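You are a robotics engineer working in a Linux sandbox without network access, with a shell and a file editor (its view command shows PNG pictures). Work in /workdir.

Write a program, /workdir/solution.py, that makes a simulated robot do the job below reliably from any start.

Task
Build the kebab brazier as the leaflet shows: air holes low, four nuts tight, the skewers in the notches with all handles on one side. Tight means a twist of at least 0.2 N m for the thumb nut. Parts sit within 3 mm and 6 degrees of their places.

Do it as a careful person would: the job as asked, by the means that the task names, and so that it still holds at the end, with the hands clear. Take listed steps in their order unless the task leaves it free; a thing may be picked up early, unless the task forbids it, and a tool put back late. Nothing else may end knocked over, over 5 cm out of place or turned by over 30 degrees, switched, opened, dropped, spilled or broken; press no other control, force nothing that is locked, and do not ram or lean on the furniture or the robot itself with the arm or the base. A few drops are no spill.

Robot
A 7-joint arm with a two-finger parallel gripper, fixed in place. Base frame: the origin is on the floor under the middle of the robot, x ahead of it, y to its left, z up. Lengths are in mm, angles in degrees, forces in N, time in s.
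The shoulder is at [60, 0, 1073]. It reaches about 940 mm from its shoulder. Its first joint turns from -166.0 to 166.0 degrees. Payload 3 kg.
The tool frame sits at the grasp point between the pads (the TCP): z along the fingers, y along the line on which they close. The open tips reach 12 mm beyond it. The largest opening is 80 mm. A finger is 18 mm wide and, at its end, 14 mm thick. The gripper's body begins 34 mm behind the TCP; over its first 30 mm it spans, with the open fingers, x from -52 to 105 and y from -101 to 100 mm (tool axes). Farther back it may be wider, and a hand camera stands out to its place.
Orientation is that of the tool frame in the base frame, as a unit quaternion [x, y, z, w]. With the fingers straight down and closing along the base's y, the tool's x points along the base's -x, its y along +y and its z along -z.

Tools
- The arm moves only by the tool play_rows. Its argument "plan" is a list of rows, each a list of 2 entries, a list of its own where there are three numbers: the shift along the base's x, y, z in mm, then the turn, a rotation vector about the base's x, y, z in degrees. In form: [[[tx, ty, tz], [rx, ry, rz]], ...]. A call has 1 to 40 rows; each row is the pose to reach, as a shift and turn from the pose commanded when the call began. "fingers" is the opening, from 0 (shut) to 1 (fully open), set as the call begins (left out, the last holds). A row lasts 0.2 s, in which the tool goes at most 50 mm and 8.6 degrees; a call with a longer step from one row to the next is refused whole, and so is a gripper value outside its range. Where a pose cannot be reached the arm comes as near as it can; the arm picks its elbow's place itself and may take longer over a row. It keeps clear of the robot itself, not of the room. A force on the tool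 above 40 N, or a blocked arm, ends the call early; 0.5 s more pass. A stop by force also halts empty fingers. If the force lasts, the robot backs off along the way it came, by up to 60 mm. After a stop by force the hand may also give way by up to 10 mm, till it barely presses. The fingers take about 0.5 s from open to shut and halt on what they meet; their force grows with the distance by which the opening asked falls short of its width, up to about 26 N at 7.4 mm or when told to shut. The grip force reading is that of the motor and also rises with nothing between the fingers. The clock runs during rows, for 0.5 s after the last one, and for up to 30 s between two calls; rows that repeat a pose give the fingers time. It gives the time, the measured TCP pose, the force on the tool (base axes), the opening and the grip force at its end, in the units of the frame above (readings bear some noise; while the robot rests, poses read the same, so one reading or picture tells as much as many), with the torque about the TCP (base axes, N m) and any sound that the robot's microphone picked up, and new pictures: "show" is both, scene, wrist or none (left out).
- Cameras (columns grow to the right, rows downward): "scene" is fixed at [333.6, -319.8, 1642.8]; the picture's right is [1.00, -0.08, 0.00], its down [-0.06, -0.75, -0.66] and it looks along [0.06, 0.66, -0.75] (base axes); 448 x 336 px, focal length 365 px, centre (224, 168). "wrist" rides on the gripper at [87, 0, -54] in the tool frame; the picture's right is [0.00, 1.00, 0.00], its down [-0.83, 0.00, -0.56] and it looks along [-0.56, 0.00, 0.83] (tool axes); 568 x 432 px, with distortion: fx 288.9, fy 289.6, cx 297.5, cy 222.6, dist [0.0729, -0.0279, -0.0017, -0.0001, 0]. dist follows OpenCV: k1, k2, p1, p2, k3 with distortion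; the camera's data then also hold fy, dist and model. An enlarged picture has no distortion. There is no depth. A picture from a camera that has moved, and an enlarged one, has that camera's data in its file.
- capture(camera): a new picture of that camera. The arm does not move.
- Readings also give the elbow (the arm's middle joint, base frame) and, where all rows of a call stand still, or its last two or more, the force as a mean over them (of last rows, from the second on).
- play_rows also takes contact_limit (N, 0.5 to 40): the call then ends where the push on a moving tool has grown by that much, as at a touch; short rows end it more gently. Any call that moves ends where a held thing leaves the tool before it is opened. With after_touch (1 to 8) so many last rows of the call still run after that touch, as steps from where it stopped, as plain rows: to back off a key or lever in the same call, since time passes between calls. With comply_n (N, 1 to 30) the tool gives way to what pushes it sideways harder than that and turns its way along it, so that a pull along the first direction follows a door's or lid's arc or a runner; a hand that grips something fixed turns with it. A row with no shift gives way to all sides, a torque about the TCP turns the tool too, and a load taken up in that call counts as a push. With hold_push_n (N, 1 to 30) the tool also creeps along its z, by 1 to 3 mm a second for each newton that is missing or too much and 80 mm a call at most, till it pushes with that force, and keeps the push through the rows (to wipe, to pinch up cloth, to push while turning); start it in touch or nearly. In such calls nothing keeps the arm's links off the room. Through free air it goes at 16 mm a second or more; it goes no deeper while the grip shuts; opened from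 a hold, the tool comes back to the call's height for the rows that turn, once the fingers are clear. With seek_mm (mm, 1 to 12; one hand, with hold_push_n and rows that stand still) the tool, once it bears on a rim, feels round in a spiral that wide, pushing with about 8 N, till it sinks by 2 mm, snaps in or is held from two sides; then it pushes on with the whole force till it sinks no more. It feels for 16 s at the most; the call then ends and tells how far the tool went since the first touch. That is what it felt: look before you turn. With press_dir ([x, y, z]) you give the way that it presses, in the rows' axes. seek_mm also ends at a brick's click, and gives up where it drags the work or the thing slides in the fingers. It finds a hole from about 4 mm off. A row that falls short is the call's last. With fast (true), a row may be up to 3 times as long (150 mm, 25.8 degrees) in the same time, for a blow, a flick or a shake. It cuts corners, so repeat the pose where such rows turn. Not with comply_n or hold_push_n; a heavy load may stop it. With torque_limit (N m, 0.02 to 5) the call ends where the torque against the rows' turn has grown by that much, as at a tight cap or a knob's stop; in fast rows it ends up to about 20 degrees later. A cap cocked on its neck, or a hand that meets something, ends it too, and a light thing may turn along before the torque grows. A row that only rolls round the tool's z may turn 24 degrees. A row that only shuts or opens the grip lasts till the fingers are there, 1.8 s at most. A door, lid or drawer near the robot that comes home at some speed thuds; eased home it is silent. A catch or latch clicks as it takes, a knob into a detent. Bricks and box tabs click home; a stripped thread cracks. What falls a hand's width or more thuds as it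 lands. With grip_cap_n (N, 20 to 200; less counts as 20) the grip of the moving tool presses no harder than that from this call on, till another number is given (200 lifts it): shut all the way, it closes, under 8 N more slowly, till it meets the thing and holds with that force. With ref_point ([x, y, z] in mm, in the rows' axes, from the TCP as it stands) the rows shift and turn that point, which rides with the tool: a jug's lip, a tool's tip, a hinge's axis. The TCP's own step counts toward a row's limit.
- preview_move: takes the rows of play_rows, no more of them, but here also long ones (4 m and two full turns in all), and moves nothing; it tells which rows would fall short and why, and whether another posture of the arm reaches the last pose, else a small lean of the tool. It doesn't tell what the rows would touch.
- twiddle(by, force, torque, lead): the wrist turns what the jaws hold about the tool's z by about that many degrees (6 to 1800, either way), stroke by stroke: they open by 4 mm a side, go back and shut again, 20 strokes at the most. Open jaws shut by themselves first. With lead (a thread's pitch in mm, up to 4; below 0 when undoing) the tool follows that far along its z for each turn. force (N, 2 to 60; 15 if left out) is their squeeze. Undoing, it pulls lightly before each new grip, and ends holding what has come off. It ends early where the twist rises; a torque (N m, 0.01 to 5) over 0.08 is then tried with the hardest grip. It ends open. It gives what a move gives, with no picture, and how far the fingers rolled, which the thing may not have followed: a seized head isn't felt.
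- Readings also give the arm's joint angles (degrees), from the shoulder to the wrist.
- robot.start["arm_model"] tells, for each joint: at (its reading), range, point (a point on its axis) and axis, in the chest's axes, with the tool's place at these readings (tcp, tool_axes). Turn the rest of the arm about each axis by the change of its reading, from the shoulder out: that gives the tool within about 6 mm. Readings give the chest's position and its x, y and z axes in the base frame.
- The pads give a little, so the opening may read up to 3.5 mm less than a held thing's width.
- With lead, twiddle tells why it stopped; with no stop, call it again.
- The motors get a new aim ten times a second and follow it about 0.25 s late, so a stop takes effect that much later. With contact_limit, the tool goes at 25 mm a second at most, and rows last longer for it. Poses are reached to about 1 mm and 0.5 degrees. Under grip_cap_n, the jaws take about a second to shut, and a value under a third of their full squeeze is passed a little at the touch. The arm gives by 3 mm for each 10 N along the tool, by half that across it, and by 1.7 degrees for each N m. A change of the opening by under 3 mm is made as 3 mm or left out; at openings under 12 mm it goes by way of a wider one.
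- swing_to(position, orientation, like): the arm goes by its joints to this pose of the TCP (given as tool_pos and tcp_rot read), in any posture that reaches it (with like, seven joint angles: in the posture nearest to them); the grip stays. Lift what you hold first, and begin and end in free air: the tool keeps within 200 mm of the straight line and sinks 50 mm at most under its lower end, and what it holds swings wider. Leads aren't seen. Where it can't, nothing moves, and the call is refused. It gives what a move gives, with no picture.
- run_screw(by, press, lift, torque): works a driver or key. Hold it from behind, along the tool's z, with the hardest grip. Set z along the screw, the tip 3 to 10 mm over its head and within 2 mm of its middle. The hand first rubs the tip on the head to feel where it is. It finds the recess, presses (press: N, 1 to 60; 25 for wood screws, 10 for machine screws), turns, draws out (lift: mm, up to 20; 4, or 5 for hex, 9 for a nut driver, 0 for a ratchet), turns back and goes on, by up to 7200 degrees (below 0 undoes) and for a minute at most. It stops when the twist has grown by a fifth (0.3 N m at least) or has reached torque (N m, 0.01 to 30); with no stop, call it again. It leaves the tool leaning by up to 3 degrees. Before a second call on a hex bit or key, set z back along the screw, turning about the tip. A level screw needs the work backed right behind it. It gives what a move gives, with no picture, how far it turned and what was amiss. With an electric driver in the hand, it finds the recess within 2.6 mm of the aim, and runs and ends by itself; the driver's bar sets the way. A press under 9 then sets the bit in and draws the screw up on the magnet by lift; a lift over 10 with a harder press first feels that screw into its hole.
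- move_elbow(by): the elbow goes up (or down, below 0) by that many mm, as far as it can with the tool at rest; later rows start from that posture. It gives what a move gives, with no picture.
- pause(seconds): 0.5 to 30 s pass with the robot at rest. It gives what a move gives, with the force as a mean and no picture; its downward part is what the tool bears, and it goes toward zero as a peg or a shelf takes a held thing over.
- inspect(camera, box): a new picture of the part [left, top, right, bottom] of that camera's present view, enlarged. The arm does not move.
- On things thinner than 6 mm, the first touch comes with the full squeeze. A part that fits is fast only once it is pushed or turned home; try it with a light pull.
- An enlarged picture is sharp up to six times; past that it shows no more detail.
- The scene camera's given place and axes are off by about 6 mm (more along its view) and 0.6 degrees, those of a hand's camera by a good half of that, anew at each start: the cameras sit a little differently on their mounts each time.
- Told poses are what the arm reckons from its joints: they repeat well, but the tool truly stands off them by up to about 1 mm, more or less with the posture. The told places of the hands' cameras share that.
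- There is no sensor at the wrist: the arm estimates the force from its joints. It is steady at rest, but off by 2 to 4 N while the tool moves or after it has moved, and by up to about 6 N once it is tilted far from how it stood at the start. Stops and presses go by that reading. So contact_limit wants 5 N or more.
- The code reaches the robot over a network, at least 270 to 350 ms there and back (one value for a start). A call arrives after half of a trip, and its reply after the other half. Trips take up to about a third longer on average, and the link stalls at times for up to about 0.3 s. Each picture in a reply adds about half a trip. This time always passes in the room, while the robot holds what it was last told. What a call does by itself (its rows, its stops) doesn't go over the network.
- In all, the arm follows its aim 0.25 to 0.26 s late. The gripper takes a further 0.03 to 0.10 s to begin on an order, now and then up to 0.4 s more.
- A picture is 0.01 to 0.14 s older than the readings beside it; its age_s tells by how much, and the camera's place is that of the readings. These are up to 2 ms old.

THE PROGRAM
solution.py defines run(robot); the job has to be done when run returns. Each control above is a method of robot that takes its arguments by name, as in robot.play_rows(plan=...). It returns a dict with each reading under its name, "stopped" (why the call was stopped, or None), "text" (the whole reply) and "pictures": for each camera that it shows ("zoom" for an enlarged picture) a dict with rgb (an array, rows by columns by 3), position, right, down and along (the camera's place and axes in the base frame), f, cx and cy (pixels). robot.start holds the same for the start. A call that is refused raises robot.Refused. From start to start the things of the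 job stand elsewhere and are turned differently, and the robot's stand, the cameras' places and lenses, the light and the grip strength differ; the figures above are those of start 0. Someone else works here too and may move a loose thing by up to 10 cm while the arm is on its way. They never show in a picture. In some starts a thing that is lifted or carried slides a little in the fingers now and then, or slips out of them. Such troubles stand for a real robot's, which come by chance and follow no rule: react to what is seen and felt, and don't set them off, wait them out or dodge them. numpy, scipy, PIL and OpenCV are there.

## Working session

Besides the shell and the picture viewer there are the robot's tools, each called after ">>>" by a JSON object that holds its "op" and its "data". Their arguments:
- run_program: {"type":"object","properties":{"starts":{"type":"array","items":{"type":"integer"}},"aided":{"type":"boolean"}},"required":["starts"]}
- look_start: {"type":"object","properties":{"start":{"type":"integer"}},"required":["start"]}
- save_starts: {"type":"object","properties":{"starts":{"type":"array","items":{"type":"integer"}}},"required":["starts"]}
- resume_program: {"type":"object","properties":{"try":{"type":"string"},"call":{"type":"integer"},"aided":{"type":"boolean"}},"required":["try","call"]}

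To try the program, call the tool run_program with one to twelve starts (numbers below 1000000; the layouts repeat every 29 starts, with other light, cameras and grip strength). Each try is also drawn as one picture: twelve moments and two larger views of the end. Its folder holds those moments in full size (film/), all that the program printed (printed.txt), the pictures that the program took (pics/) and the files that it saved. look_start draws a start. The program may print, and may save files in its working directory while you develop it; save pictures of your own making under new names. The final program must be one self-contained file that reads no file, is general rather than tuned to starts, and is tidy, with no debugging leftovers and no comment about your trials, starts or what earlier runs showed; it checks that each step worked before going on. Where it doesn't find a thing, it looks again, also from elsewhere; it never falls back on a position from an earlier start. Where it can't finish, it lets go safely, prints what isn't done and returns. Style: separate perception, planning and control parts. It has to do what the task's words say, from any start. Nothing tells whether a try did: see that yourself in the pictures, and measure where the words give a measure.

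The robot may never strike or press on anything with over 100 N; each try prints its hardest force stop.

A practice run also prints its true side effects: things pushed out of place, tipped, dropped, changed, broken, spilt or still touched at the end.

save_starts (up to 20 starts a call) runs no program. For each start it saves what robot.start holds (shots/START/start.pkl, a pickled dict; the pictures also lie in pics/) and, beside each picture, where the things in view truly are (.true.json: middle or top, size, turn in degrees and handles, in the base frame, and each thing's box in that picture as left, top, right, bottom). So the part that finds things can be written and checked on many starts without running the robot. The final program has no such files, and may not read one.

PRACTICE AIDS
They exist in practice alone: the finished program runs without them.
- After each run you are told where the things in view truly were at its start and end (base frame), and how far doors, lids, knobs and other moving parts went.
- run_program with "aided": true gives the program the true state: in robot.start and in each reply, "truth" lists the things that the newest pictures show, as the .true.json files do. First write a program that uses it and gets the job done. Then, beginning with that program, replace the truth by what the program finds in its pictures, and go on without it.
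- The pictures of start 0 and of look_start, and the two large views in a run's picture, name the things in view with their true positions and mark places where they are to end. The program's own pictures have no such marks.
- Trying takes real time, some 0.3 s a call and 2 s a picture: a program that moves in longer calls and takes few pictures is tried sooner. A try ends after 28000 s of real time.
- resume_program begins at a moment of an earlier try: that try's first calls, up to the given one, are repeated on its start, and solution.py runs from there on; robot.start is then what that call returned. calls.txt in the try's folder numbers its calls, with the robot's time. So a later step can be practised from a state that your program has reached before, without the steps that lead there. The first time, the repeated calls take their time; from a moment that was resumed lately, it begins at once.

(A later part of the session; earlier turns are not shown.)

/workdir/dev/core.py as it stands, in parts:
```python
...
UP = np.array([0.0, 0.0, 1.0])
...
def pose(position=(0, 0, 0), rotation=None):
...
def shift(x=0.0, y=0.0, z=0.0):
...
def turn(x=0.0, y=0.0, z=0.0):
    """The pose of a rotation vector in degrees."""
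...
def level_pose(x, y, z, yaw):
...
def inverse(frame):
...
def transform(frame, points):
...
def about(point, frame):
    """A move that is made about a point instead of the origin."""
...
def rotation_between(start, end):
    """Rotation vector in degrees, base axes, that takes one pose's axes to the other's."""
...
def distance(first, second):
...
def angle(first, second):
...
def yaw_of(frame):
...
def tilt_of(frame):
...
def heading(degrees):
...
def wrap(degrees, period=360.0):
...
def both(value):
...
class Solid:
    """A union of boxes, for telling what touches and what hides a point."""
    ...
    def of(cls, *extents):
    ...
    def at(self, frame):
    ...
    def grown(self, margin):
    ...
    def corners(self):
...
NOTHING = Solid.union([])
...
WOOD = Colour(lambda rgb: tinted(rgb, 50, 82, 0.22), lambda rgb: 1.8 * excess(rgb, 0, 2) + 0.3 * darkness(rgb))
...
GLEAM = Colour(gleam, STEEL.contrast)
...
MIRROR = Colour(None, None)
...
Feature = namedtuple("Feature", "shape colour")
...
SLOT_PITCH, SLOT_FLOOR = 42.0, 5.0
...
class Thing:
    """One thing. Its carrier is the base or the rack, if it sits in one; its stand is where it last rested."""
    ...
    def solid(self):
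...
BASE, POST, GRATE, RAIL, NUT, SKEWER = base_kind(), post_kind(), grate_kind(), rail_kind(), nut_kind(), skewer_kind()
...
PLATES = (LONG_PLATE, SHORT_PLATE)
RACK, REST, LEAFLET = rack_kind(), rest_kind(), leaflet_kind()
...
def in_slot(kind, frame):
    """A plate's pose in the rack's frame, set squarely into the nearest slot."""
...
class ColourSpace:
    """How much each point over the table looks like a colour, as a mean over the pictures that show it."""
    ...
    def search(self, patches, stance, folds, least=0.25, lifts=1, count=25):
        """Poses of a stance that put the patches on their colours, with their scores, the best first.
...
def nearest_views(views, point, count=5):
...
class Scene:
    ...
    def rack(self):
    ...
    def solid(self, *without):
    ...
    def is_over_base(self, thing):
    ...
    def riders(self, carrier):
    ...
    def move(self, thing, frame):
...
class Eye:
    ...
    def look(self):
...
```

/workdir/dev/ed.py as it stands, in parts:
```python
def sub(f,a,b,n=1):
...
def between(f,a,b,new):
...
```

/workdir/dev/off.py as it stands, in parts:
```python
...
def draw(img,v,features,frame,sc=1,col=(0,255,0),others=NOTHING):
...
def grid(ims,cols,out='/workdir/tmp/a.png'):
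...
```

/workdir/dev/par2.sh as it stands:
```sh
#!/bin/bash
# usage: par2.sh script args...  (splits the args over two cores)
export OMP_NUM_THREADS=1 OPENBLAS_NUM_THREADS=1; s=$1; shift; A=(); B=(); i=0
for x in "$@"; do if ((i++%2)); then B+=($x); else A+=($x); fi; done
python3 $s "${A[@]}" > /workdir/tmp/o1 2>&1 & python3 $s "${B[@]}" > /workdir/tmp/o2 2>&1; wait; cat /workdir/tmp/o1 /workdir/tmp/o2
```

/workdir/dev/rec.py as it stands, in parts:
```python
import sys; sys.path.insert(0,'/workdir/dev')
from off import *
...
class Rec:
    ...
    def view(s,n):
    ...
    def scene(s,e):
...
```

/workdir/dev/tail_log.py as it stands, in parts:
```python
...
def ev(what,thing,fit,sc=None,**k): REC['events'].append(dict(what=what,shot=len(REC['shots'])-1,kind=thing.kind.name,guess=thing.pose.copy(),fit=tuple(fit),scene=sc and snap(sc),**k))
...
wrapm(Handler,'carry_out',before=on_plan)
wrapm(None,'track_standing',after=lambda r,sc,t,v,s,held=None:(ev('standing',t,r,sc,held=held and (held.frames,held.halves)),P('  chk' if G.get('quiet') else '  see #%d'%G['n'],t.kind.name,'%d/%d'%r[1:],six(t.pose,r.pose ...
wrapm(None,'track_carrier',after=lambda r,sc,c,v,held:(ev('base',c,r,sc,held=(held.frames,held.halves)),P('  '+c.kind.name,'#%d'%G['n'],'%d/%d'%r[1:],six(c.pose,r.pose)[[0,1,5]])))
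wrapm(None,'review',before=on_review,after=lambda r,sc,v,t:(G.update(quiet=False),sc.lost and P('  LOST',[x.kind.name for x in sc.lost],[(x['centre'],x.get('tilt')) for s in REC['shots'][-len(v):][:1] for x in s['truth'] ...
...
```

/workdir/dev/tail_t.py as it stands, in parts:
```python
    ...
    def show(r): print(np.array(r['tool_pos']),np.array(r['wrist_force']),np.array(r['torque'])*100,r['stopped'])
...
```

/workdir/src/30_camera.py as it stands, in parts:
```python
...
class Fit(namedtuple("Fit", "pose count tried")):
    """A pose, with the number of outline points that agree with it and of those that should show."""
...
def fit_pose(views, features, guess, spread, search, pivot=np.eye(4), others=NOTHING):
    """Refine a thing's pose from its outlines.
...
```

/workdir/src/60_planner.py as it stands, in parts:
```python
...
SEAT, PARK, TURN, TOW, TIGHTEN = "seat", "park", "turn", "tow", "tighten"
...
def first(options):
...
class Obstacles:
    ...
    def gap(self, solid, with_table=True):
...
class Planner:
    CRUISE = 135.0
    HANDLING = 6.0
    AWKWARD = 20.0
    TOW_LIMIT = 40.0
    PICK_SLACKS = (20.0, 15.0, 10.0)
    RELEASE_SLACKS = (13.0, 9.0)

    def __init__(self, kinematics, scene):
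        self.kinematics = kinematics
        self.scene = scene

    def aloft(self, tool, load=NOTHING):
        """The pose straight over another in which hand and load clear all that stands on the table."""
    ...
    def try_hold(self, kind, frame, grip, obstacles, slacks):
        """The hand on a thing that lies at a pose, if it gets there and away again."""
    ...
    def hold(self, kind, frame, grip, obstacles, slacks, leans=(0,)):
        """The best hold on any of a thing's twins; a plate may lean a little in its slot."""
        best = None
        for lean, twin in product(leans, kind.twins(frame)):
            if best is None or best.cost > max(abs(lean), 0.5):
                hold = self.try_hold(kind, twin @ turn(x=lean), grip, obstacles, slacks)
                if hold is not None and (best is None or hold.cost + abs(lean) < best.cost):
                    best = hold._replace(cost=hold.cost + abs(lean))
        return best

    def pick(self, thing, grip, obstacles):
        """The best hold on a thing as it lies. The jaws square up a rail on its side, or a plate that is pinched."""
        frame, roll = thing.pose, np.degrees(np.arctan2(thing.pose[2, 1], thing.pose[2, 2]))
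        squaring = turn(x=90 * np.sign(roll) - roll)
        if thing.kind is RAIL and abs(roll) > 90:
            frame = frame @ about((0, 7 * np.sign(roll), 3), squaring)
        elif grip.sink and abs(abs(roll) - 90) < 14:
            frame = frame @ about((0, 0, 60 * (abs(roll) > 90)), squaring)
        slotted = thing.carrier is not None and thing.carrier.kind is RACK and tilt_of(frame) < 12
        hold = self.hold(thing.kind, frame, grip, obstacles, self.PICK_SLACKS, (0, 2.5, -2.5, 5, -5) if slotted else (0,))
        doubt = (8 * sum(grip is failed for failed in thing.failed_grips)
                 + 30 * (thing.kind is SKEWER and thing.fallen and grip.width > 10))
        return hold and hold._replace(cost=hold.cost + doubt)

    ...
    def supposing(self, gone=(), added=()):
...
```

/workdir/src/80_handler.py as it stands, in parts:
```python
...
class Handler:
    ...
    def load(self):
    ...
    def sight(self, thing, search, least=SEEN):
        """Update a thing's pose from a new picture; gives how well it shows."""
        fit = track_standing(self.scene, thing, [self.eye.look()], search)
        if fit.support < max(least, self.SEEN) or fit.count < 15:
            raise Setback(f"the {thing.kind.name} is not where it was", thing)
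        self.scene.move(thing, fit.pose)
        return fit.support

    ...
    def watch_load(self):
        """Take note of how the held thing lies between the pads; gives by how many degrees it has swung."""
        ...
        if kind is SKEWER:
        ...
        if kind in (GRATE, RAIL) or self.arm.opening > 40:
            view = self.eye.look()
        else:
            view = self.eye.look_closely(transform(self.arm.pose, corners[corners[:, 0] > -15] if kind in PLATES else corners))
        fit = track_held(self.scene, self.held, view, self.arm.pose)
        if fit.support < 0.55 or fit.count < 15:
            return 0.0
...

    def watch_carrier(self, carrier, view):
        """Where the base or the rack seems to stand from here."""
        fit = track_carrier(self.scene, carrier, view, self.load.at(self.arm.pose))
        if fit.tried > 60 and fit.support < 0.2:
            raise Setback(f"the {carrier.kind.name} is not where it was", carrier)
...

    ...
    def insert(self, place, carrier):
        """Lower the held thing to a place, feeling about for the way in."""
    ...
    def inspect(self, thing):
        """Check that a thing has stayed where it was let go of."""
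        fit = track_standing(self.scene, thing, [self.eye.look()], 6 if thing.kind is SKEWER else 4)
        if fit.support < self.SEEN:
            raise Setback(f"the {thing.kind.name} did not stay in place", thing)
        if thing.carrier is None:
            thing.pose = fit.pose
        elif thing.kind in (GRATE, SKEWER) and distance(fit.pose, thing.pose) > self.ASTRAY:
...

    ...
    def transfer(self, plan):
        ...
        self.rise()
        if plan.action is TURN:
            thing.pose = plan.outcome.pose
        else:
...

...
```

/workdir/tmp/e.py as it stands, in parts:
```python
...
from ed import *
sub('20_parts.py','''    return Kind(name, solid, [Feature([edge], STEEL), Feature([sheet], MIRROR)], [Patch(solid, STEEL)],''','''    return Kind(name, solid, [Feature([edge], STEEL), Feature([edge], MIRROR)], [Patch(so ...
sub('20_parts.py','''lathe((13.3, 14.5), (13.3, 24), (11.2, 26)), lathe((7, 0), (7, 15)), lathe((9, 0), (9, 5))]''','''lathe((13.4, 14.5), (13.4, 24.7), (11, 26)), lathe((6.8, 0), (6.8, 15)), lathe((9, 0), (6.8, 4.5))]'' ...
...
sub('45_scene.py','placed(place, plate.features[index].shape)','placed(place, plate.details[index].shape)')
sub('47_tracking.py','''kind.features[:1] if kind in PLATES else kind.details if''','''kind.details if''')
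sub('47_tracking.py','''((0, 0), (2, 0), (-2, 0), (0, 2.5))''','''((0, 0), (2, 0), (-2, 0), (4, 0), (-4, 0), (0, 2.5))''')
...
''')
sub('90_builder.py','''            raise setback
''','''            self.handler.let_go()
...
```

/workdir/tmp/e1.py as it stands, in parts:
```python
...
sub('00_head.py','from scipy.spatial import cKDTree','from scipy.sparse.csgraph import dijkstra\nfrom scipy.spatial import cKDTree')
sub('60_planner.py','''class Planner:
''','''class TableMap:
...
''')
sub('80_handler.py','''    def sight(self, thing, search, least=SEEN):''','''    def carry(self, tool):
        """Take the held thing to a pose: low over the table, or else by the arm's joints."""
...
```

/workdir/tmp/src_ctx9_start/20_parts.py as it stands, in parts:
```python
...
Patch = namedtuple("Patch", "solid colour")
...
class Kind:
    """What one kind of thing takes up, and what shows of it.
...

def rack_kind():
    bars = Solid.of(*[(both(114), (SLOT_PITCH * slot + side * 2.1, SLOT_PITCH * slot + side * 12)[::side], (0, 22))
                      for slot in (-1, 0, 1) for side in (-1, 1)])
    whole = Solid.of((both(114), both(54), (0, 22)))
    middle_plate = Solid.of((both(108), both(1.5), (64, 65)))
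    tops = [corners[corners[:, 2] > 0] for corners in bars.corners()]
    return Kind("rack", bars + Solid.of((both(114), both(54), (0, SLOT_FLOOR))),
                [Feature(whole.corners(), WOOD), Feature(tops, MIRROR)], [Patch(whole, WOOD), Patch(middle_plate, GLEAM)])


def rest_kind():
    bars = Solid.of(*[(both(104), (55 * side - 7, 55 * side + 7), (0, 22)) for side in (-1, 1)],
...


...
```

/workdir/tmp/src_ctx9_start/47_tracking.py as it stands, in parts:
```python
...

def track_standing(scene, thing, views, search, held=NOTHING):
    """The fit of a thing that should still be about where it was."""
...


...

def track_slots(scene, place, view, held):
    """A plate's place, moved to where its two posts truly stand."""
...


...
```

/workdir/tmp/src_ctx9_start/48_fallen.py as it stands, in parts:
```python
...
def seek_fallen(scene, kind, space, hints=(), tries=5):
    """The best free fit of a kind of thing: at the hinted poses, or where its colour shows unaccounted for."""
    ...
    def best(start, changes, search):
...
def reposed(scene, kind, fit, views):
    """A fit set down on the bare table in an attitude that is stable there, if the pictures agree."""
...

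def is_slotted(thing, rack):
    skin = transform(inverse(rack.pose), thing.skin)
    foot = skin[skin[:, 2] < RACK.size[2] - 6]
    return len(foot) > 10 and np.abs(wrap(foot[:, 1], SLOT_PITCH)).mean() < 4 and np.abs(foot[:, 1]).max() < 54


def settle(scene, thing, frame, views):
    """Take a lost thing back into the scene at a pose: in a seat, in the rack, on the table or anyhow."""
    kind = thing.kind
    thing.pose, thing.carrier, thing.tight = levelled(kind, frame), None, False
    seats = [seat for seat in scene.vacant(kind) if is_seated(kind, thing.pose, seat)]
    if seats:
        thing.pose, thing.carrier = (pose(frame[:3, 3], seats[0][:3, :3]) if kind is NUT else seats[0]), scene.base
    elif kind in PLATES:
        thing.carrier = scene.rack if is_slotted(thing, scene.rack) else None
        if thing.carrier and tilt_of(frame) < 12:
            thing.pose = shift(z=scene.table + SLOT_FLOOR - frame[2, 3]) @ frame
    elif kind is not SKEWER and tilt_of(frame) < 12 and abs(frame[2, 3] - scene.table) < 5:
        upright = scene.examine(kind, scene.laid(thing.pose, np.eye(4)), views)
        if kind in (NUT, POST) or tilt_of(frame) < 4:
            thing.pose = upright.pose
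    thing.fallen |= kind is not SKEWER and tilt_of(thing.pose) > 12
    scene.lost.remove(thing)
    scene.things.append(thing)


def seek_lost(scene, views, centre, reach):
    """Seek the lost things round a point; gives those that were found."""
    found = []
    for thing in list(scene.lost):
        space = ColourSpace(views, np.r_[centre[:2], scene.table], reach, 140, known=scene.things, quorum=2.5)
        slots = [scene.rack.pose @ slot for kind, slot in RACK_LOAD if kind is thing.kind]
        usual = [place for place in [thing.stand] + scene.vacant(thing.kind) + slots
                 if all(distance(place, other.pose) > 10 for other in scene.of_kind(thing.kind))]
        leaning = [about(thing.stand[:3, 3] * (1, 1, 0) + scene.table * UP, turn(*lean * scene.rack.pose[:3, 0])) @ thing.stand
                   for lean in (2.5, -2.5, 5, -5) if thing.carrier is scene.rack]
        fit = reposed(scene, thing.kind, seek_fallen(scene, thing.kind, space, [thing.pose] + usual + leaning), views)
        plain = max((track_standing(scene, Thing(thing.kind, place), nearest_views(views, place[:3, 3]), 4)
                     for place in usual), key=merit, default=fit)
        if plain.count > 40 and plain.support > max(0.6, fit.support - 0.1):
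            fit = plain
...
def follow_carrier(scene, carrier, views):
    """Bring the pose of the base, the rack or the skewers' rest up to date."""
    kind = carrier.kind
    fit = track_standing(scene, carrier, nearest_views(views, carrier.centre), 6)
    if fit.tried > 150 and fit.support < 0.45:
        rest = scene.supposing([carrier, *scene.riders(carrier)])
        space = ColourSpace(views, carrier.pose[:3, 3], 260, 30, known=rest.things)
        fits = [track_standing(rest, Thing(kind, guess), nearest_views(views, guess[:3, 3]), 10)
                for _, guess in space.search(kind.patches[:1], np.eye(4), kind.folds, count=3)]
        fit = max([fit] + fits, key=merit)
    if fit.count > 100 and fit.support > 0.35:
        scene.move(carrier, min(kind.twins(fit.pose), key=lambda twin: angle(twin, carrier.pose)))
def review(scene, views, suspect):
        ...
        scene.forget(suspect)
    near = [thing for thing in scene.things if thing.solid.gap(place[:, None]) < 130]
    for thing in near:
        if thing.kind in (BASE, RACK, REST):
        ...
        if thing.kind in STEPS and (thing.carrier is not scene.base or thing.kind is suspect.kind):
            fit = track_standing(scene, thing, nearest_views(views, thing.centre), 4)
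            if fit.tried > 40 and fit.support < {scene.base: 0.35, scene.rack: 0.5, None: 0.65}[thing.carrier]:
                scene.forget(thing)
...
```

View /workdir/tmp/a.png

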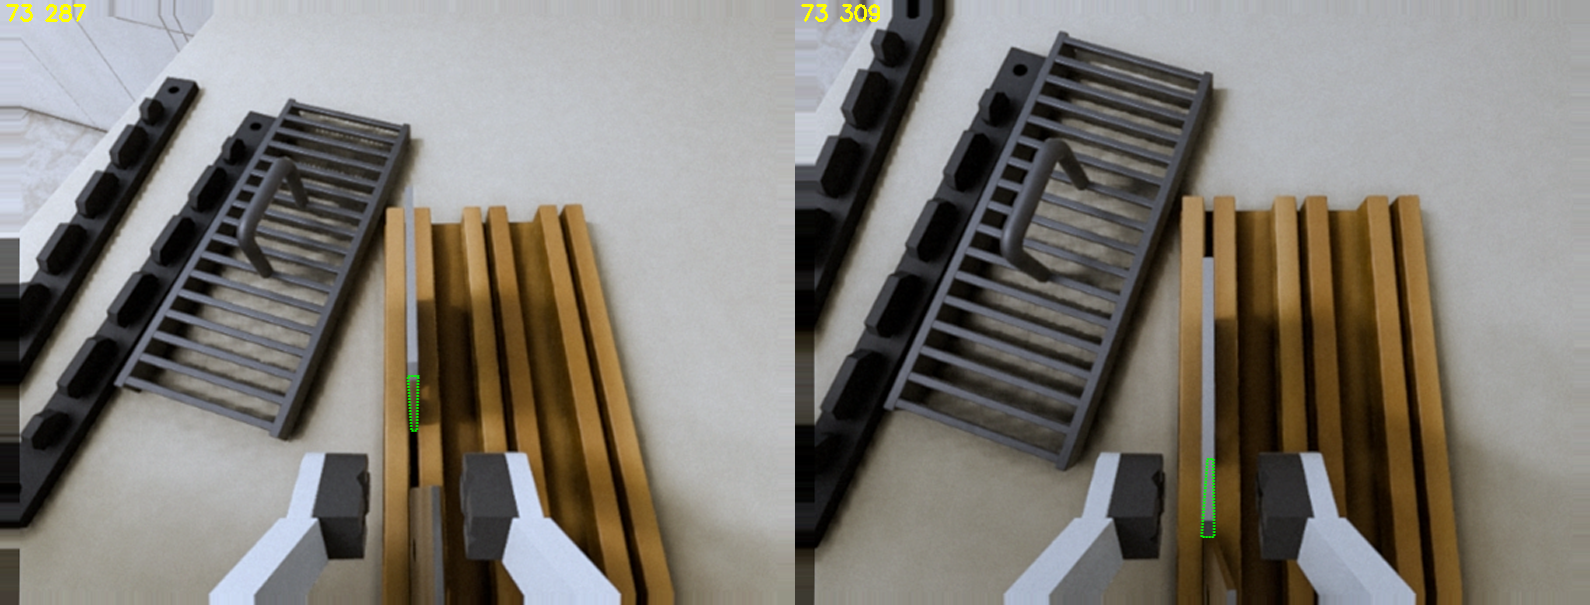

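```bash
cd /workdir; cat > tmp/e2.py <<'EOF'
import sys; sys.path.insert(0,'/workdir/dev')
from ed import *
between('47_tracking.py','def track_standing','def track_slots','''def is_slotted(thing, rack):
    skin = transform(inverse(rack.pose), thing.skin)
    foot = skin[skin[:, 2] < RACK.size[2] - 6]
    return (thing.kind in PLATES and len(foot) > 10 and np.abs(wrap(foot[:, 1], SLOT_PITCH)).mean() < 7
            and np.all(np.abs(foot.mean(0)[:2]) < RACK.size[:2] / 2)
            and abs(thing.pose[:3, 1] @ rack.pose[:3, 1]) > 0.96)


def track_standing(scene, thing, views, search, held=NOTHING):
    """The fit of a thing that should still be about where it was. A plate in the rack may lean to either side."""
    kind = thing.kind
    toppled = tilt_of(thing.pose) > 12
    features = kind.marks if toppled else kind.details if scene.is_over_base(thing) else kind.features
    if is_slotted(thing, scene.rack):
        pivot = pose(thing.skin[np.argsort(thing.skin[:, 2])[:20]].mean(0), scene.rack.pose[:3, :3])
        spread = (search, 0.7, 0, 0.6 * search, 0, 0.5)
        steps = [move(x=way * search) for move in (shift, turn) for way in both(0.8)]
    else:
        pivot = level_pose(*thing.centre, yaw_of(thing.pose))
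        spread = (search, search, 0, 0, 0, {POST: 8.0, NUT: 8.0 * toppled}.get(kind, 1.5))
        steps = [pose(0.8 * search * heading(way)) for way in range(0, 360, 90)]
    pivot, others = inverse(thing.pose) @ pivot, (scene.solid(thing) + held).grown(-0.5)
    fits = [fit_pose(views, features, thing.pose, spread, search, pivot, others)]
    for step in steps if fits[0].support < 0.7 else ():
        fits.append(fit_pose(views, features, thing.pose @ pivot @ step @ inverse(pivot), spread, search / 2, pivot, others))
    return max(fits, key=lambda fit: fit.count * (1.15 if fit is fits[0] else 1))


def track_carrier(scene, carrier, views, held=NOTHING, searches=()):
    """The fit of the base, the rack or the skewers' rest; if it may have moved, its rim is sought first."""
    features, others = carrier.kind.features, scene.solid(carrier) + held

    def fit(shown, start, search):
        return fit_pose(views, shown, start, np.array([1, 1, 0, 0, 0, 0.3]) * search / 3, search, others=others)

    starts = [carrier.pose] + [fit(features[:1], carrier.pose, search).pose for search in searches]
    return max((fit(features, start, 3) for start in starts), key=lambda each: each.count)


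''')
between('48_fallen.py','def is_slotted','def settle','''def stood_in_slot(kind, frame, rack):
    """A plate's pose with its foot in the rack's nearest slot, leaning so that its top edge stays where it is."""
    upright = rack.pose @ in_slot(kind, inverse(rack.pose) @ frame)
    aside = transform(inverse(upright) @ frame, kind.size * UP)[1]
    return upright @ turn(x=-np.degrees(aside / kind.size[2]))


''')
sub('48_fallen.py','''            thing.pose = shift(z=scene.table + SLOT_FLOOR - frame[2, 3]) @ frame
''','''            thing.pose = stood_in_slot(kind, frame, scene.rack)
''')
between('48_fallen.py','        leaning = [about(','        if plain.count > 40','''        plain = max((track_standing(scene, Thing(thing.kind, place), nearest_views(views, place[:3, 3]), 6)
                     for place in usual), key=merit, default=Fit(thing.pose, 0, 0))
        fit = reposed(scene, thing.kind, seek_fallen(scene, thing.kind, space, [thing.pose, plain.pose] + usual), views)
''')
between('48_fallen.py','    kind = carrier.kind\n    fit = track_standing(scene, carrier','    if fit.count > 100 and','''    kind = carrier.kind
    fit = track_carrier(scene, carrier, nearest_views(views, carrier.centre), searches=(7, 12, 20))
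    if fit.tried > 150 and fit.support < 0.45:
        rest = scene.supposing([carrier, *scene.riders(carrier)])
        space = ColourSpace(views, carrier.pose[:3, 3], 260, 30, known=rest.things)
        fits = [track_carrier(rest, Thing(kind, guess), nearest_views(views, guess[:3, 3]), searches=(7, 12))
                for _, guess in space.search(kind.patches[:1], np.eye(4), kind.folds, count=3)]
        fit = max([fit] + fits, key=merit)
''')
sub('48_fallen.py','''    near = [thing for thing in scene.things if thing.solid.gap(place[:, None]) < 130]
''','''    near = [thing for thing in scene.things if thing.solid.gap(suspect.skin.T) < 115]
''')
sub('48_fallen.py','''            fit = track_standing(scene, thing, nearest_views(views, thing.centre), 4)
            if fit.tried > 40 and fit.support <''','''            fit = track_standing(scene, thing, nearest_views(views, thing.centre), 7 if thing.carrier is scene.rack else 4)
            if fit.tried > 40 and fit.support <''')
sub('60_planner.py','''            if best is None or best.cost > max(abs(lean), 0.5):
                hold = self.try_hold(kind, twin @ turn(x=lean), grip, obstacles, slacks)
''','''            leaning = twin @ turn(x=lean)
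            if (best is None or best.cost > max(abs(lean), 0.5)) and (not lean or tilt_of(leaning) < 7.5):
                hold = self.try_hold(kind, leaning, grip, obstacles, slacks)
''')
sub('60_planner.py','''        slotted = thing.carrier is not None and thing.carrier.kind is RACK and tilt_of(frame) < 12
        hold = self.hold(thing.kind, frame, grip, obstacles, self.PICK_SLACKS, (0, 2.5, -2.5, 5, -5) if slotted else (0,))
''','''        slotted = thing.carrier is not None and thing.carrier.kind is RACK and tilt_of(frame) < 12
        hold = self.hold(thing.kind, frame, grip, obstacles, self.PICK_SLACKS, self.LEANS if slotted else (0,))
''')
sub('60_planner.py','''    PICK_SLACKS =''','''    LEANS = (0, 2.5, -2.5, 5, -5, 7.5, -7.5)
    PICK_SLACKS =''')
sub('80_handler.py','''        fit = track_standing(self.scene, thing, [self.eye.look()], search)
        if fit.support < max''','''        view = self.eye.look()
        if thing.carrier is self.scene.rack:
            self.watch_carrier(thing.carrier, view)
        fit = track_standing(self.scene, thing, [view], search)
        if fit.support < max''')
sub('80_handler.py','''        fit = track_carrier(self.scene, carrier, view, self.load.at(self.arm.pose))
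''','''        searches = (7, 14) if carrier is self.scene.rack else ()
        fit = track_carrier(self.scene, carrier, [view], self.load.at(self.arm.pose), searches)
''')
sub('80_handler.py','''        if thing.carrier is None:
            thing.pose = fit.pose''','''        if thing.carrier is not self.scene.base:
            thing.pose = fit.pose''')
sub('80_handler.py',"6 if thing.kind is SKEWER else 4)","6 if thing.kind is SKEWER or thing.carrier is self.scene.rack else 4)")
sub('90_builder.py','''            if plan.action is TURN:
                self.suspects.append(plan.thing)''','''            self.suspects += {TURN: [plan.thing], TOW: [self.scene.rack]}.get(plan.action, [])''')
sub('/workdir/dev/tail_log.py',"after=lambda r,sc,c,v,held:(ev('base',c,r,sc,held=(held.frames,held.halves))","after=lambda r,sc,c,v,held=NOTHING,searches=():(ev('base',c,r,sc,held=(held.frames,held.halves))")
sub('/workdir/dev/tail_log.py',"six(t.pose,r.pose)[[0,1,2,5]]","six(t.pose,r.pose)[[0,1,3,5]]")
EOF
python3 tmp/e2.py; python3 dev/build.py dev/tail_log.py dev/tail_notight.py
cat > tmp/k1.py <<'EOF'
import sys; sys.path.insert(0,'/workdir/dev')
from rec import *
np.set_printoptions(suppress=True,precision=1)
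def six(a,b):
    d=inverse(a)@b; return np.r_[d[:3,3],rotation_between(np.eye(4),d)]
for run in sys.argv[1:]:
    R=Rec(run)
    for e in R.events:
        if e['what']=='standing' and 'plate' in e['kind'] and e['scene']:
            sc=R.scene(e); t=[x for x in sc.things if np.allclose(x.pose,e['guess']) and x.carrier is sc.rack]
            if not t or R.shots[e['n']]['opening']>79 and any(e['n'] in r['shots'] for r in R.d.get('reviews',[])): continue
            t=t[0]; v=R.view(e['n']); T=R.shots[e['n']]['truth']
            f=track_carrier(sc,sc.rack,[v],NOTHING,(7,14)); d=six(sc.rack.pose,f.pose)[[0,1,5]]
            tr=[x for x in T if 'rack' in x['name']]
            er=transform(inverse(f.pose),tr[0]['centre'])[:2] if tr else None
            if f.count>=40 and f.support>=0.6 and (distance(f.pose,sc.rack.pose)>1.8 or angle(f.pose,sc.rack.pose)>0.6): sc.move(sc.rack,f.pose)
            g=track_standing(sc,t,[v],7); tp=min((x for x in T if x['name']==e['kind']),key=lambda x:np.linalg.norm(x['centre']-t.centre))
            print(run[-2:],e['n'],e['kind'][:5],'rack %d/%d'%f[1:],d,'err',er,'| %d/%d'%g[1:],'tilt %.1f/%s'%(tilt_of(g.pose),tp.get('tilt')),transform(inverse(g.pose),tp['centre'])[:2],'old %d/%d'%e['fit'][1:])
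EOF
dev/par2.sh tmp/k1.py 039_start73 039_start76 039_start64 039_start70
```

```text
built 2629 lines
73 128 long  rack 379/495 [-2.4  0.5 -0. ] err None | 272/292 tilt 0.4/0 [ 1.6 -0.4] old 274/294
73 130 long  rack 343/537 [-5.3 -0.3  0. ] err None | 380/410 tilt 0.2/0 [3.2 0.1] old 380/410
73 140 long  rack 351/476 [ 0.4  0.1 -0.4] err None | 260/280 tilt 4.3/5 [ 0.1 -0.4] old 261/280
73 142 long  rack 430/645 [ 0.6 -0.1 -0.6] err None | 334/364 tilt 0.1/5 [-0.   1.9] old 335/364
73 162 long  rack 536/724 [-1.  -3.2 -0.8] err None | 258/276 tilt 6.7/7 [ 0.5 -0.3] old 112/276
73 164 long  rack 409/800 [-0.8 -2.8 -0.8] err None | 311/364 tilt 4.3/7 [0.4 1.2] old 179/366
73 184 short rack 579/743 [-1.2 -8.7 -1. ] err None | 131/136 tilt 5.6/7 [-0.2  0.6] old 59/134
73 186 short rack 572/998 [ -2.6 -10.1  -0.5] err None | 86/180 tilt 0.1/7 [ -0.1 -13.2] old 89/180
73 205 short rack 588/718 [ -2.  -10.2  -0.2] err None | 100/138 tilt 8.8/7 [26.3 -0.8] old 76/144
73 207 short rack 363/981 [ -4.7 -10.   -1. ] err None | 97/182 tilt 3.6/7 [ 40.  -13.7] old 84/166
73 226 short rack 253/615 [-1.9 -0.8 -0.2] err None | 71/142 tilt 6.2/7 [ 25.5 -13.8] old 79/152
73 228 short rack 312/958 [-2.7 -0.9 -0.7] err None | 64/154 tilt 2.2/7 [ 35.5 -17.6] old 75/154
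73 248 short rack 237/444 [-4.2  2.8  0.3] err None | 36/58 tilt 170.6/0 [-8.   6.8] old 33/59
73 250 short rack 231/723 [ 0.  -1.1 -0.3] err None | 92/166 tilt 169.5/0 [9.9 6.7] old 104/161
73 285 short rack 649/719 [-6.6  0.2 -0. ] err None | 43/58 tilt 90.0/90 [ 0.1 -1.1] old 46/57
73 287 short rack 695/844 [-2.2 -0.8 -0.1] err None | 74/106 tilt 90.0/90 [ 0.1 -0.4] old 74/107
73 307 short rack 704/781 [-9.  0.  0.] err None | 43/48 tilt 90.0/90 [ 0.1 -1. ] old 52/66
73 309 short rack 544/824 [-6.3 -1.1 -0.1] err None | 75/100 tilt 90.0/90 [ 0.1 -0.1] old 104/128
64 122 long  rack 322/393 [ 1.4  0.  -0.2] err None | 277/292 tilt 0.0/0 [-0.1  0.5] old 277/292
64 124 long  rack 265/440 [4.4 0.2 0.1] err None | 373/416 tilt 0.1/0 [-4.5  0.4] old 376/406
64 144 long  rack 578/675 [ 1.6  0.7 -0. ] err None | 277/292 tilt 0.1/0 [0.2 0.2] old 277/292
64 146 long  rack 404/782 [4.  0.2 0.1] err None | 374/408 tilt 0.1/0 [0.1 0.1] old 376/408
64 166 short rack 715/807 [ 0.3 -1.1 -0. ] err None | 140/140 tilt 0.1/0 [-0.2  0.5] old 140/140
64 168 short rack 383/853 [ 0.  -0.3  0. ] err None | 196/196 tilt 0.4/0 [-0.6  0.2] old 196/196
64 188 short rack 584/707 [ 0.6 -1.4  0.1] err None | 130/140 tilt 0.4/0 [-0.5  0.5] old 130/140
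64 190 short rack 472/955 [ 2.1 -0.3  0.3] err None | 170/196 tilt 0.6/0 [-1.   0.4] old 170/196
76 60 long  rack 248/308 [ 1.7 -0.2 -0.2] err None | 228/246 tilt 0.1/0 [-0.1  0.9] old 228/246
76 62 long  rack 254/365 [ 3.2  0.1 -0.1] err None | 320/352 tilt 0.0/0 [-3.3  0.9] old 322/354
76 154 long  rack 376/535 [-0.1  0.8 -0.3] err None | 257/276 tilt 0.2/0 [-1.9  0.9] old 257/276
76 156 long  rack 381/617 [ 0.   1.  -0.3] err None | 321/374 tilt 0.1/0 [-3.5  0.8] old 317/366
76 176 long  rack 523/628 [ 2.1  1.3 -0.4] err None | 255/282 tilt 0.3/0 [-2.9 -0.1] old 256/280
76 178 long  rack 419/848 [ 4.6  1.  -0.4] err None | 323/354 tilt 0.4/0 [-0.3 -0. ] old 323/354
70 140 long  rack 381/469 [-1.   0.3 -0.2] err None | 269/284 tilt 0.5/0 [-1.  -0.2] old 269/284
70 142 long  rack 273/496 [ 3.2  0.7 -0.1] err None | 353/396 tilt 0.0/0 [-0.5 -0.5] old 353/396
70 162 long  rack 511/622 [ 1.3  0.8 -0.1] err None | 261/278 tilt 0.4/0 [-1.2  0.3] old 261/278
70 164 long  rack 336/737 [ 3.5  0.2 -0. ] err None | 353/384 tilt 0.4/0 [-2.9  0.3] old 352/386
70 184 short rack 710/742 [-0.5 -0.9 -0.3] err None | 138/138 tilt 0.1/0 [-0.1 -0.2] old 138/138
70 186 short rack 311/836 [-0.9 -0.1 -0.4] err None | 182/192 tilt 0.1/0 [-0.2 -0.2] old 182/192
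70 206 short rack 535/601 [-0.7 -0.9 -0.1] err None | 127/144 tilt 0.2/0 [-0.5  0.2] old 127/144
70 208 short rack 320/889 [ 1.4 -1.   0.4] err None | 149/184 tilt 0.2/0 [-1.1  0.1] old 150/184
```

```bash
cd /workdir; cat > tmp/k2.py <<'EOF'
import sys; sys.path.insert(0,'/workdir/dev')
from rec import *
ims=[]
for run,n in (('039_start64',168),('039_start73',307),('039_start70',186),('039_start64',146)):
    R=Rec(run); e=[e for e in R.events if e['n']==n][0]; sc=R.scene(e); v=R.view(n)
    f=track_carrier(sc,sc.rack,[v],NOTHING,(7,14)); im=show(v,1.5); draw(im,v,RACK.features,f.pose,1.5); ims.append(im)
grid(ims,2)
EOF
python3 tmp/k2.py
```

```text
(no output)
```

View /workdir/tmp/a.png

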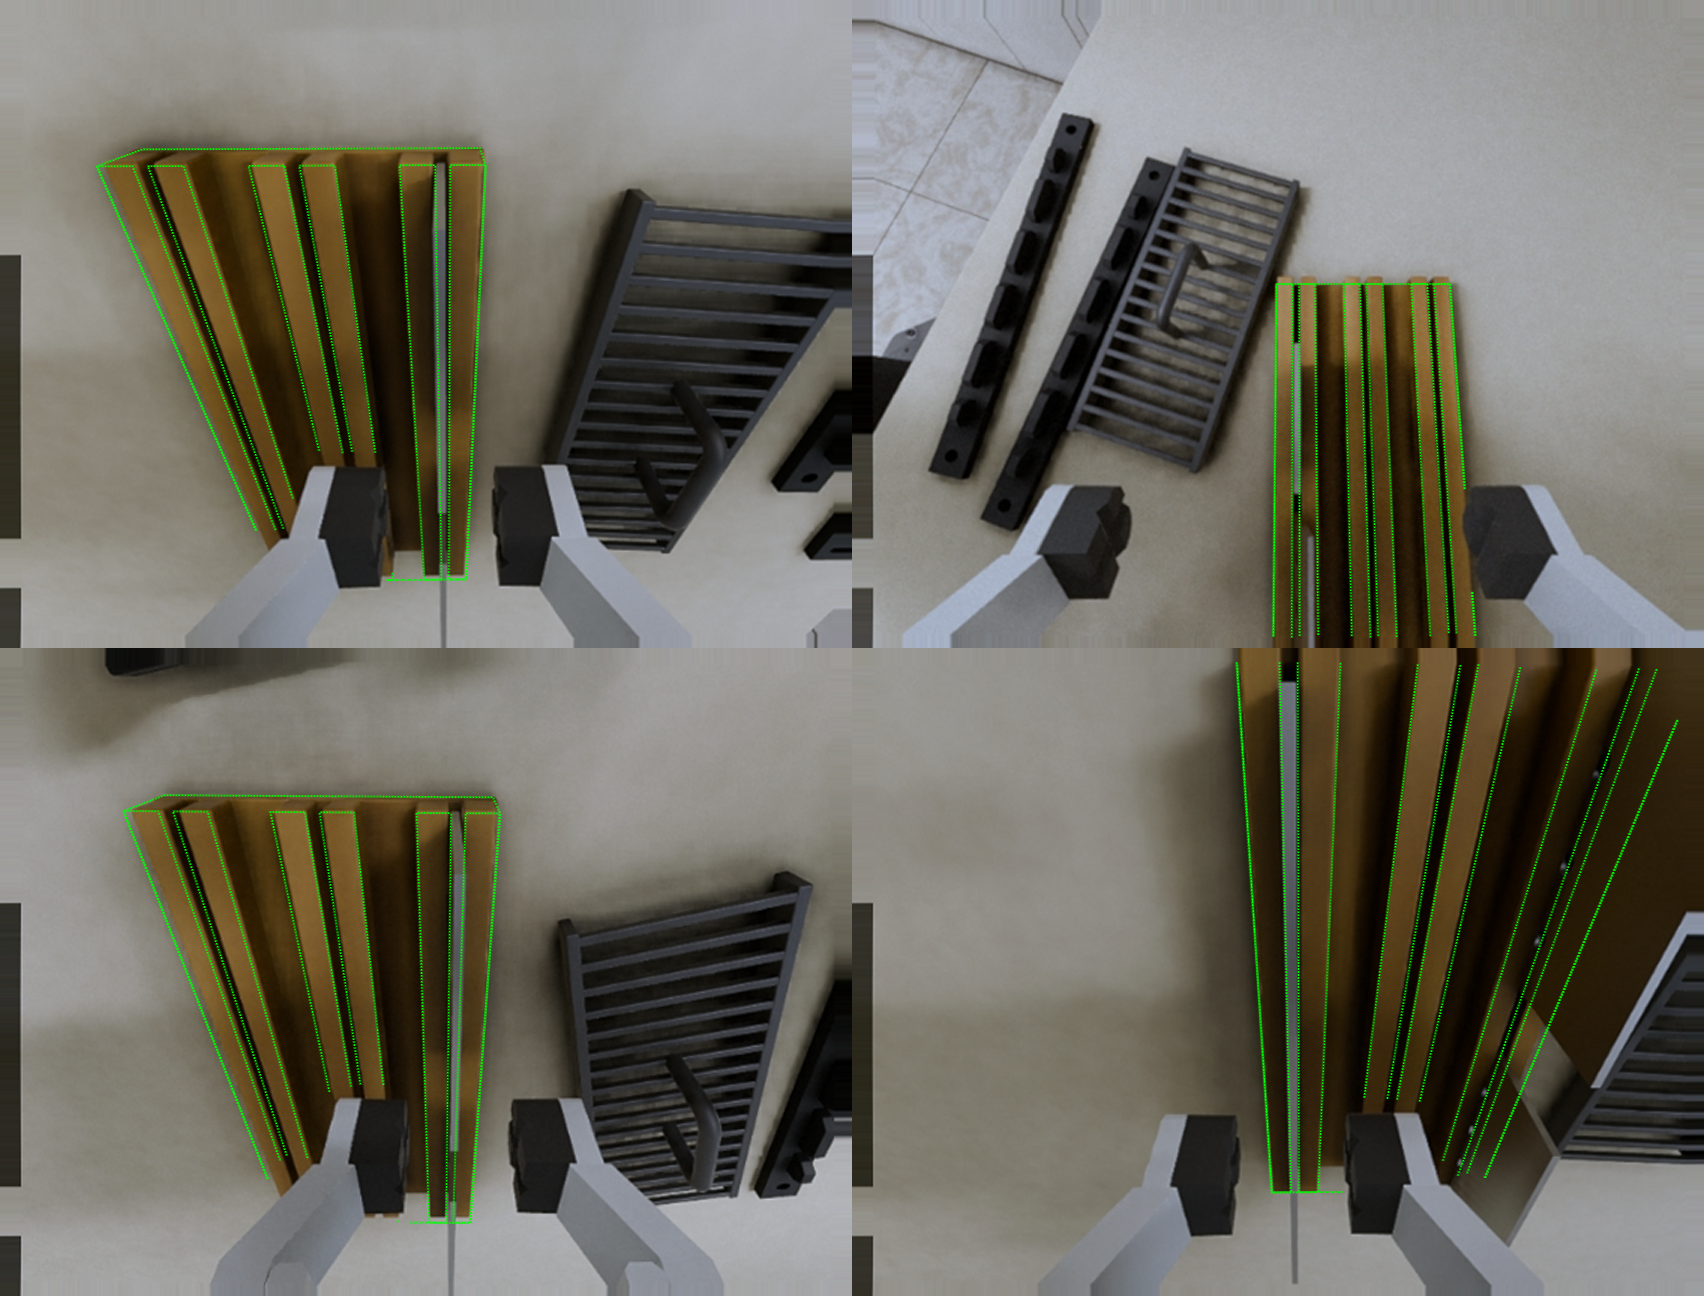

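```bash
cd /workdir; cat > tmp/k3.py <<'EOF'
import sys; sys.path.insert(0,'/workdir/dev')
from rec import *
cases=[]
for run,ns in (('039_start64',(166,168,188,190,144,146)),('039_start70',(184,186,206,208)),('039_start73',(285,287,307))):
    R=Rec(run)
    for n in ns:
        e=[e for e in R.events if e['n']==n][0]; sc=R.scene(e); v=R.view(n); f=track_carrier(sc,sc.rack,[v],NOTHING,(7,14)); cases.append((v,f.pose,sc.solid(sc.rack)))
def feats(top,pitch,half,inner,outer):
    bars=Solid.of(*[(both(half),(pitch*s+d*inner,pitch*s+d*outer)[::d],(0,top)) for s in (-1,0,1) for d in (-1,1)])
    floor=Solid.of((both(half),both(pitch+outer),(0,5)))
    return [Feature((bars+floor).corners(),WOOD),Feature([c[c[:,2]>0] for c in bars.corners()],MIRROR)]
def score(p):
    F=feats(*p); fs=[fit_pose([v],F,g,(3,1,0,0,0,.5),5,others=o) for v,g,o in cases]
    return sum(f.count for f in fs)/sum(f.tried for f in fs)
p=np.array([22,42,114,2.1,12.]); best=score(p); print(best)
for step in (1,0.5,0.25):
    for it in range(3):
        old=best
        for i,s in product(range(5),(1,-1)):
            q=p.copy(); q[i]+=s*step*(1,.5,1,.4,.5)[i]; sc_=score(q)
            if sc_>best: best,p=sc_,q
        print(step,p,best,flush=True)
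        if best==old: break
EOF
python3 tmp/k3.py; python3 -c "
import json,glob
for f in sorted(glob.glob('/workdir/shots/*/*scene*.true.json')+glob.glob('/workdir/shots/*/*/*scene*.true.json'))[:1]:
    d=json.load(open(f)); print(f,[ (t['name'],t.get('size')) for t in (d if isinstance(d,list) else d['things']) if 'rack' in t['name'] or 'plate' in t['name']])"
```

```text
0.6726098426271263
1 [ 21.   41.5 114.    2.1  12. ] 0.7939510233918129
1 [ 20.   41.5 114.    2.1  12. ] 0.8123861566484517
1 [ 20.   41.5 114.    2.1  12. ] 0.8123861566484517
0.5 [ 20.    41.75 114.     2.3   12.  ] 0.8290357726529871
0.5 [ 20.    41.75 114.     2.3   12.  ] 0.8290357726529871
0.25 [ 19.75  41.88 113.75   2.3   12.  ] 0.8349990914046883
0.25 [ 19.5   41.88 113.75   2.2   12.  ] 0.8409855441403764
0.25 [ 19.5   41.88 113.75   2.2   12.  ] 0.8409855441403764
/workdir/shots/0/pics/000_scene.true.json [('long plate', [216.0, 3.0, 60.0]), ('short plate', [96.0, 3.0, 60.0]), ('long plate', [216.0, 3.0, 60.0]), ('short plate', [96.0, 3.0, 60.0])]
```

```bash
cd /workdir; python3 - <<'EOF'
import sys; sys.path.insert(0,'/workdir/dev')
from ed import *
between('20_parts.py','def rack_kind','def rest_kind','''def rack_kind():
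    bars = Solid.of(*[(both(114), (SLOT_PITCH * slot + side * 2.25, SLOT_PITCH * slot + side * 12)[::side], (0, 20))
                      for slot in (-1, 0, 1) for side in (-1, 1)])
    solid = bars + Solid.of((both(114), both(54), (0, SLOT_FLOOR)))
    tops = [corners[corners[:, 2] > 0] for corners in bars.corners()]
    whole, middle_plate = Solid.of((both(114), both(54), (0, 20))), Solid.of((both(108), both(1.5), (64, 65)))
    return Kind("rack", solid, [Feature(solid.corners(), WOOD), Feature(tops, MIRROR)],
                [Patch(whole, WOOD), Patch(middle_plate, GLEAM)])


''')
sub('47_tracking.py','RACK.size[2] - 6]','RACK.size[2] - 4]')
EOF
python3 dev/build.py dev/tail_log.py dev/tail_notight.py; dev/par2.sh tmp/k1.py 039_start73 039_start76 039_start64 039_start70 | cut -c1-130; cat tmp/r1.py; cat tmp/d8.py | head -40
```

```text
built 2629 lines
73 128 long  rack 442/506 [-1.   0.4 -0.1] err None | 274/294 tilt 0.1/0 [ 1.4 -0.2] old 274/294
73 130 long  rack 435/552 [-1.9 -0.3 -0.1] err None | 380/410 tilt 0.3/0 [3.  0.1] old 380/410
73 140 long  rack 409/526 [ 0.4  0.1 -0.5] err None | 260/280 tilt 4.3/5 [ 0.1 -0.4] old 261/280
73 142 long  rack 572/705 [ 0.6  0.1 -0.5] err None | 334/364 tilt 0.1/5 [-0.   1.9] old 335/364
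73 162 long  rack 611/814 [-0.9 -3.5 -0.9] err None | 258/276 tilt 6.5/7 [ 0.5 -0.2] old 112/276
73 164 long  rack 635/838 [-0.8 -3.9 -0.8] err None | 313/366 tilt 0.6/7 [0.3 3.2] old 179/366
73 184 short rack 658/814 [ 0.2 -8.3 -0.9] err None | 131/136 tilt 6.0/7 [-0.2  0.3] old 59/134
73 186 short rack 741/1040 [-0.7 -8.6 -1. ] err None | 140/144 tilt 6.6/7 [0.  0.2] old 89/180
73 205 short rack 349/767 [-0.2 -0.  -0.1] err None | 63/136 tilt 2.8/7 [ 22.9 -14.5] old 76/144
73 207 short rack 735/1002 [ -1.6 -10.1  -0.1] err None | 103/146 tilt 8.8/7 [33.5 -0.5] old 84/166
73 226 short rack 291/667 [-0.8 -0.2 -0.1] err None | 71/142 tilt 6.2/7 [ 25.5 -13.8] old 79/152
73 228 short rack 460/898 [-1.1  3.9  0. ] err None | 64/154 tilt 2.2/7 [ 35.5 -17.6] old 75/154
73 248 short rack 270/476 [-1.1  3.7  0.1] err None | 34/58 tilt 170.6/0 [-8.2  6.8] old 33/59
73 250 short rack 420/795 [-1.8  2.7 -0.3] err None | 93/166 tilt 169.5/0 [9.8 6.8] old 104/161
73 285 short rack 633/802 [-14.9   0.6  -0. ] err None | 31/44 tilt 90.0/90 [ 0.1 -1.2] old 46/57
73 287 short rack 811/963 [-14.5  -0.2  -0.1] err None | 58/85 tilt 90.0/90 [ 0.1 -0.5] old 74/107
73 307 short rack 700/871 [-14.5   0.5   0.1] err None | 44/48 tilt 90.0/90 [ 0.1 -1.2] old 52/66
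73 309 short rack 830/938 [-14.2  -0.4  -0. ] err None | 70/95 tilt 90.0/90 [ 0.1 -0.3] old 104/128
64 122 long  rack 420/481 [-0.1 -0.  -0.1] err None | 277/292 tilt 0.0/0 [-0.1  0.5] old 277/292
64 124 long  rack 382/453 [ 0.8  0.1 -0. ] err None | 376/406 tilt 0.1/0 [-0.1  0.5] old 376/406
64 144 long  rack 589/769 [-0.4  0.3  0. ] err None | 277/292 tilt 0.1/0 [0.2 0.2] old 277/292
64 146 long  rack 651/807 [0.4 0.2 0. ] err None | 374/408 tilt 0.1/0 [0.1 0.1] old 376/408
64 166 short rack 770/899 [ 0.3 -0.6 -0. ] err None | 140/140 tilt 0.1/0 [-0.2  0.5] old 140/140
64 168 short rack 790/939 [ 0.1 -0.3 -0. ] err None | 196/196 tilt 0.4/0 [-0.6  0.2] old 196/196
64 188 short rack 689/776 [-0.6 -1.  -0. ] err None | 130/140 tilt 0.4/0 [-0.5  0.5] old 130/140
64 190 short rack 841/1000 [ 0.  -0.4  0.1] err None | 170/196 tilt 0.6/0 [-1.   0.4] old 170/196
76 60 long  rack 291/341 [ 0.  -0.2 -0.1] err None | 228/246 tilt 0.1/0 [-0.1  0.9] old 228/246
76 62 long  rack 401/445 [ 0.7 -0.  -0.2] err None | 322/354 tilt 0.1/0 [-0.9  0.9] old 322/354
76 154 long  rack 430/541 [-0.1  0.7 -0.2] err None | 257/276 tilt 0.2/0 [-1.9  0.9] old 257/276
76 156 long  rack 535/664 [-0.1  1.  -0.3] err None | 321/374 tilt 0.1/0 [-3.5  0.8] old 317/366
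76 176 long  rack 592/697 [-0.2  1.1 -0.4] err None | 256/280 tilt 1.5/0 [-0.2  0.5] old 256/280
76 178 long  rack 617/850 [ 0.7  0.6 -0.4] err None | 323/354 tilt 0.4/0 [-0.3 -0. ] old 323/354
70 140 long  rack 462/519 [-0.8  0.2 -0.2] err None | 269/284 tilt 0.5/0 [-1.  -0.2] old 269/284
70 142 long  rack 401/468 [-0.3  0.6 -0.2] err None | 353/396 tilt 0.0/0 [-0.5 -0.5] old 353/396
70 162 long  rack 576/694 [-0.8  0.6 -0.2] err None | 261/278 tilt 0.4/0 [-1.2  0.3] old 261/278
70 164 long  rack 541/828 [ 0.2  0.3 -0.1] err None | 353/384 tilt 0.4/0 [-2.9  0.3] old 352/386
70 184 short rack 751/818 [-0.6 -0.5 -0.2] err None | 138/138 tilt 0.1/0 [-0.1 -0.2] old 138/138
70 186 short rack 620/882 [-0.9 -0.5 -0.3] err None | 182/192 tilt 0.1/0 [-0.2 -0.2] old 182/192
70 206 short rack 606/655 [-1.9 -0.5 -0.2] err None | 127/144 tilt 0.5/0 [-0.5  0.3] old 127/144
70 208 short rack 633/902 [-0.8 -0.9 -0.2] err None | 149/184 tilt 0.2/0 [-1.1  0.1] old 150/184
import sys; sys.path.insert(0,'/workdir/dev')
from rec import *
R=Rec(sys.argv[1]); sc,views,t,truth=review_case(R,int(sys.argv[2])); p0=t.pose.copy()
f=track_standing(sc,t,views,4); print('standing',f[1:],terr(t.kind,f.pose,truth))
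review(sc,views,t); print(terr(t.kind,t.pose,truth),tilt_of(t.pose))
ims=[]
for v in views:
    im=show(v,2); o=sc.solid(t).grown(-1); draw(im,v,t.kind.marks,p0,2,(0,255,0),o); draw(im,v,t.kind.marks,t.pose,2,(0,0,255),o); ims.append(crop(im,v,t.centre,130,2))
grid(ims,2)
import sys; sys.path.insert(0,'/workdir/dev')
from rec import *
L=[]
oe=Scene.examine
def ex(s,k,g,v):
    f=oe(s,k,g,v); L.append((k,SC.get(id(g),0),f)); return f
Scene.examine=ex
os_=ColourSpace.search; SC={}; KEEP=[]
def se(s,p,*a,**k):
    r=os_(s,p,*a,**k); KEEP.append(r); SC.update({id(g):x for x,g in r}); return r
ColourSpace.search=se
for run in sys.argv[1:]:
    vs,B,T=any_survey(run); L.clear(); sc=Scene(B); sc.take_stock(vs[:13]); m=sc.missing()
    if m and len(vs)>13: sc.take_stock(vs)
    out=[]
    for k in STOCK:
        good=[(s,f.support) for kk,s,f in L if kk is k and any(t.pose is f.pose for t in sc.things)]; bad=[(s,f.support) for kk,s,f in L if kk is k and not any(t.pose is f.pose for t in sc.things)]
        if good: out.append('%s %d/%d'%(k.name[:3]+k.name[-1],100*min(g[0] for g in good),100*min(g[1] for g in good))+(' (%d:%d)'%(len(bad),100*max(b[1] for b in bad)) if bad else ''))
    E=['%s %s'%(t.kind.name,e.round(1)) for t in sc.things for e in [terr(t.kind,t.pose,T)] if e is not None and (np.linalg.norm(e[:3])>2.5 or abs(e[3])>2)]
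    print(run[9:],' '.join(out),[k.name for k in m] or '',[k.name for k in sc.missing()] or '',*E,flush=True)
```

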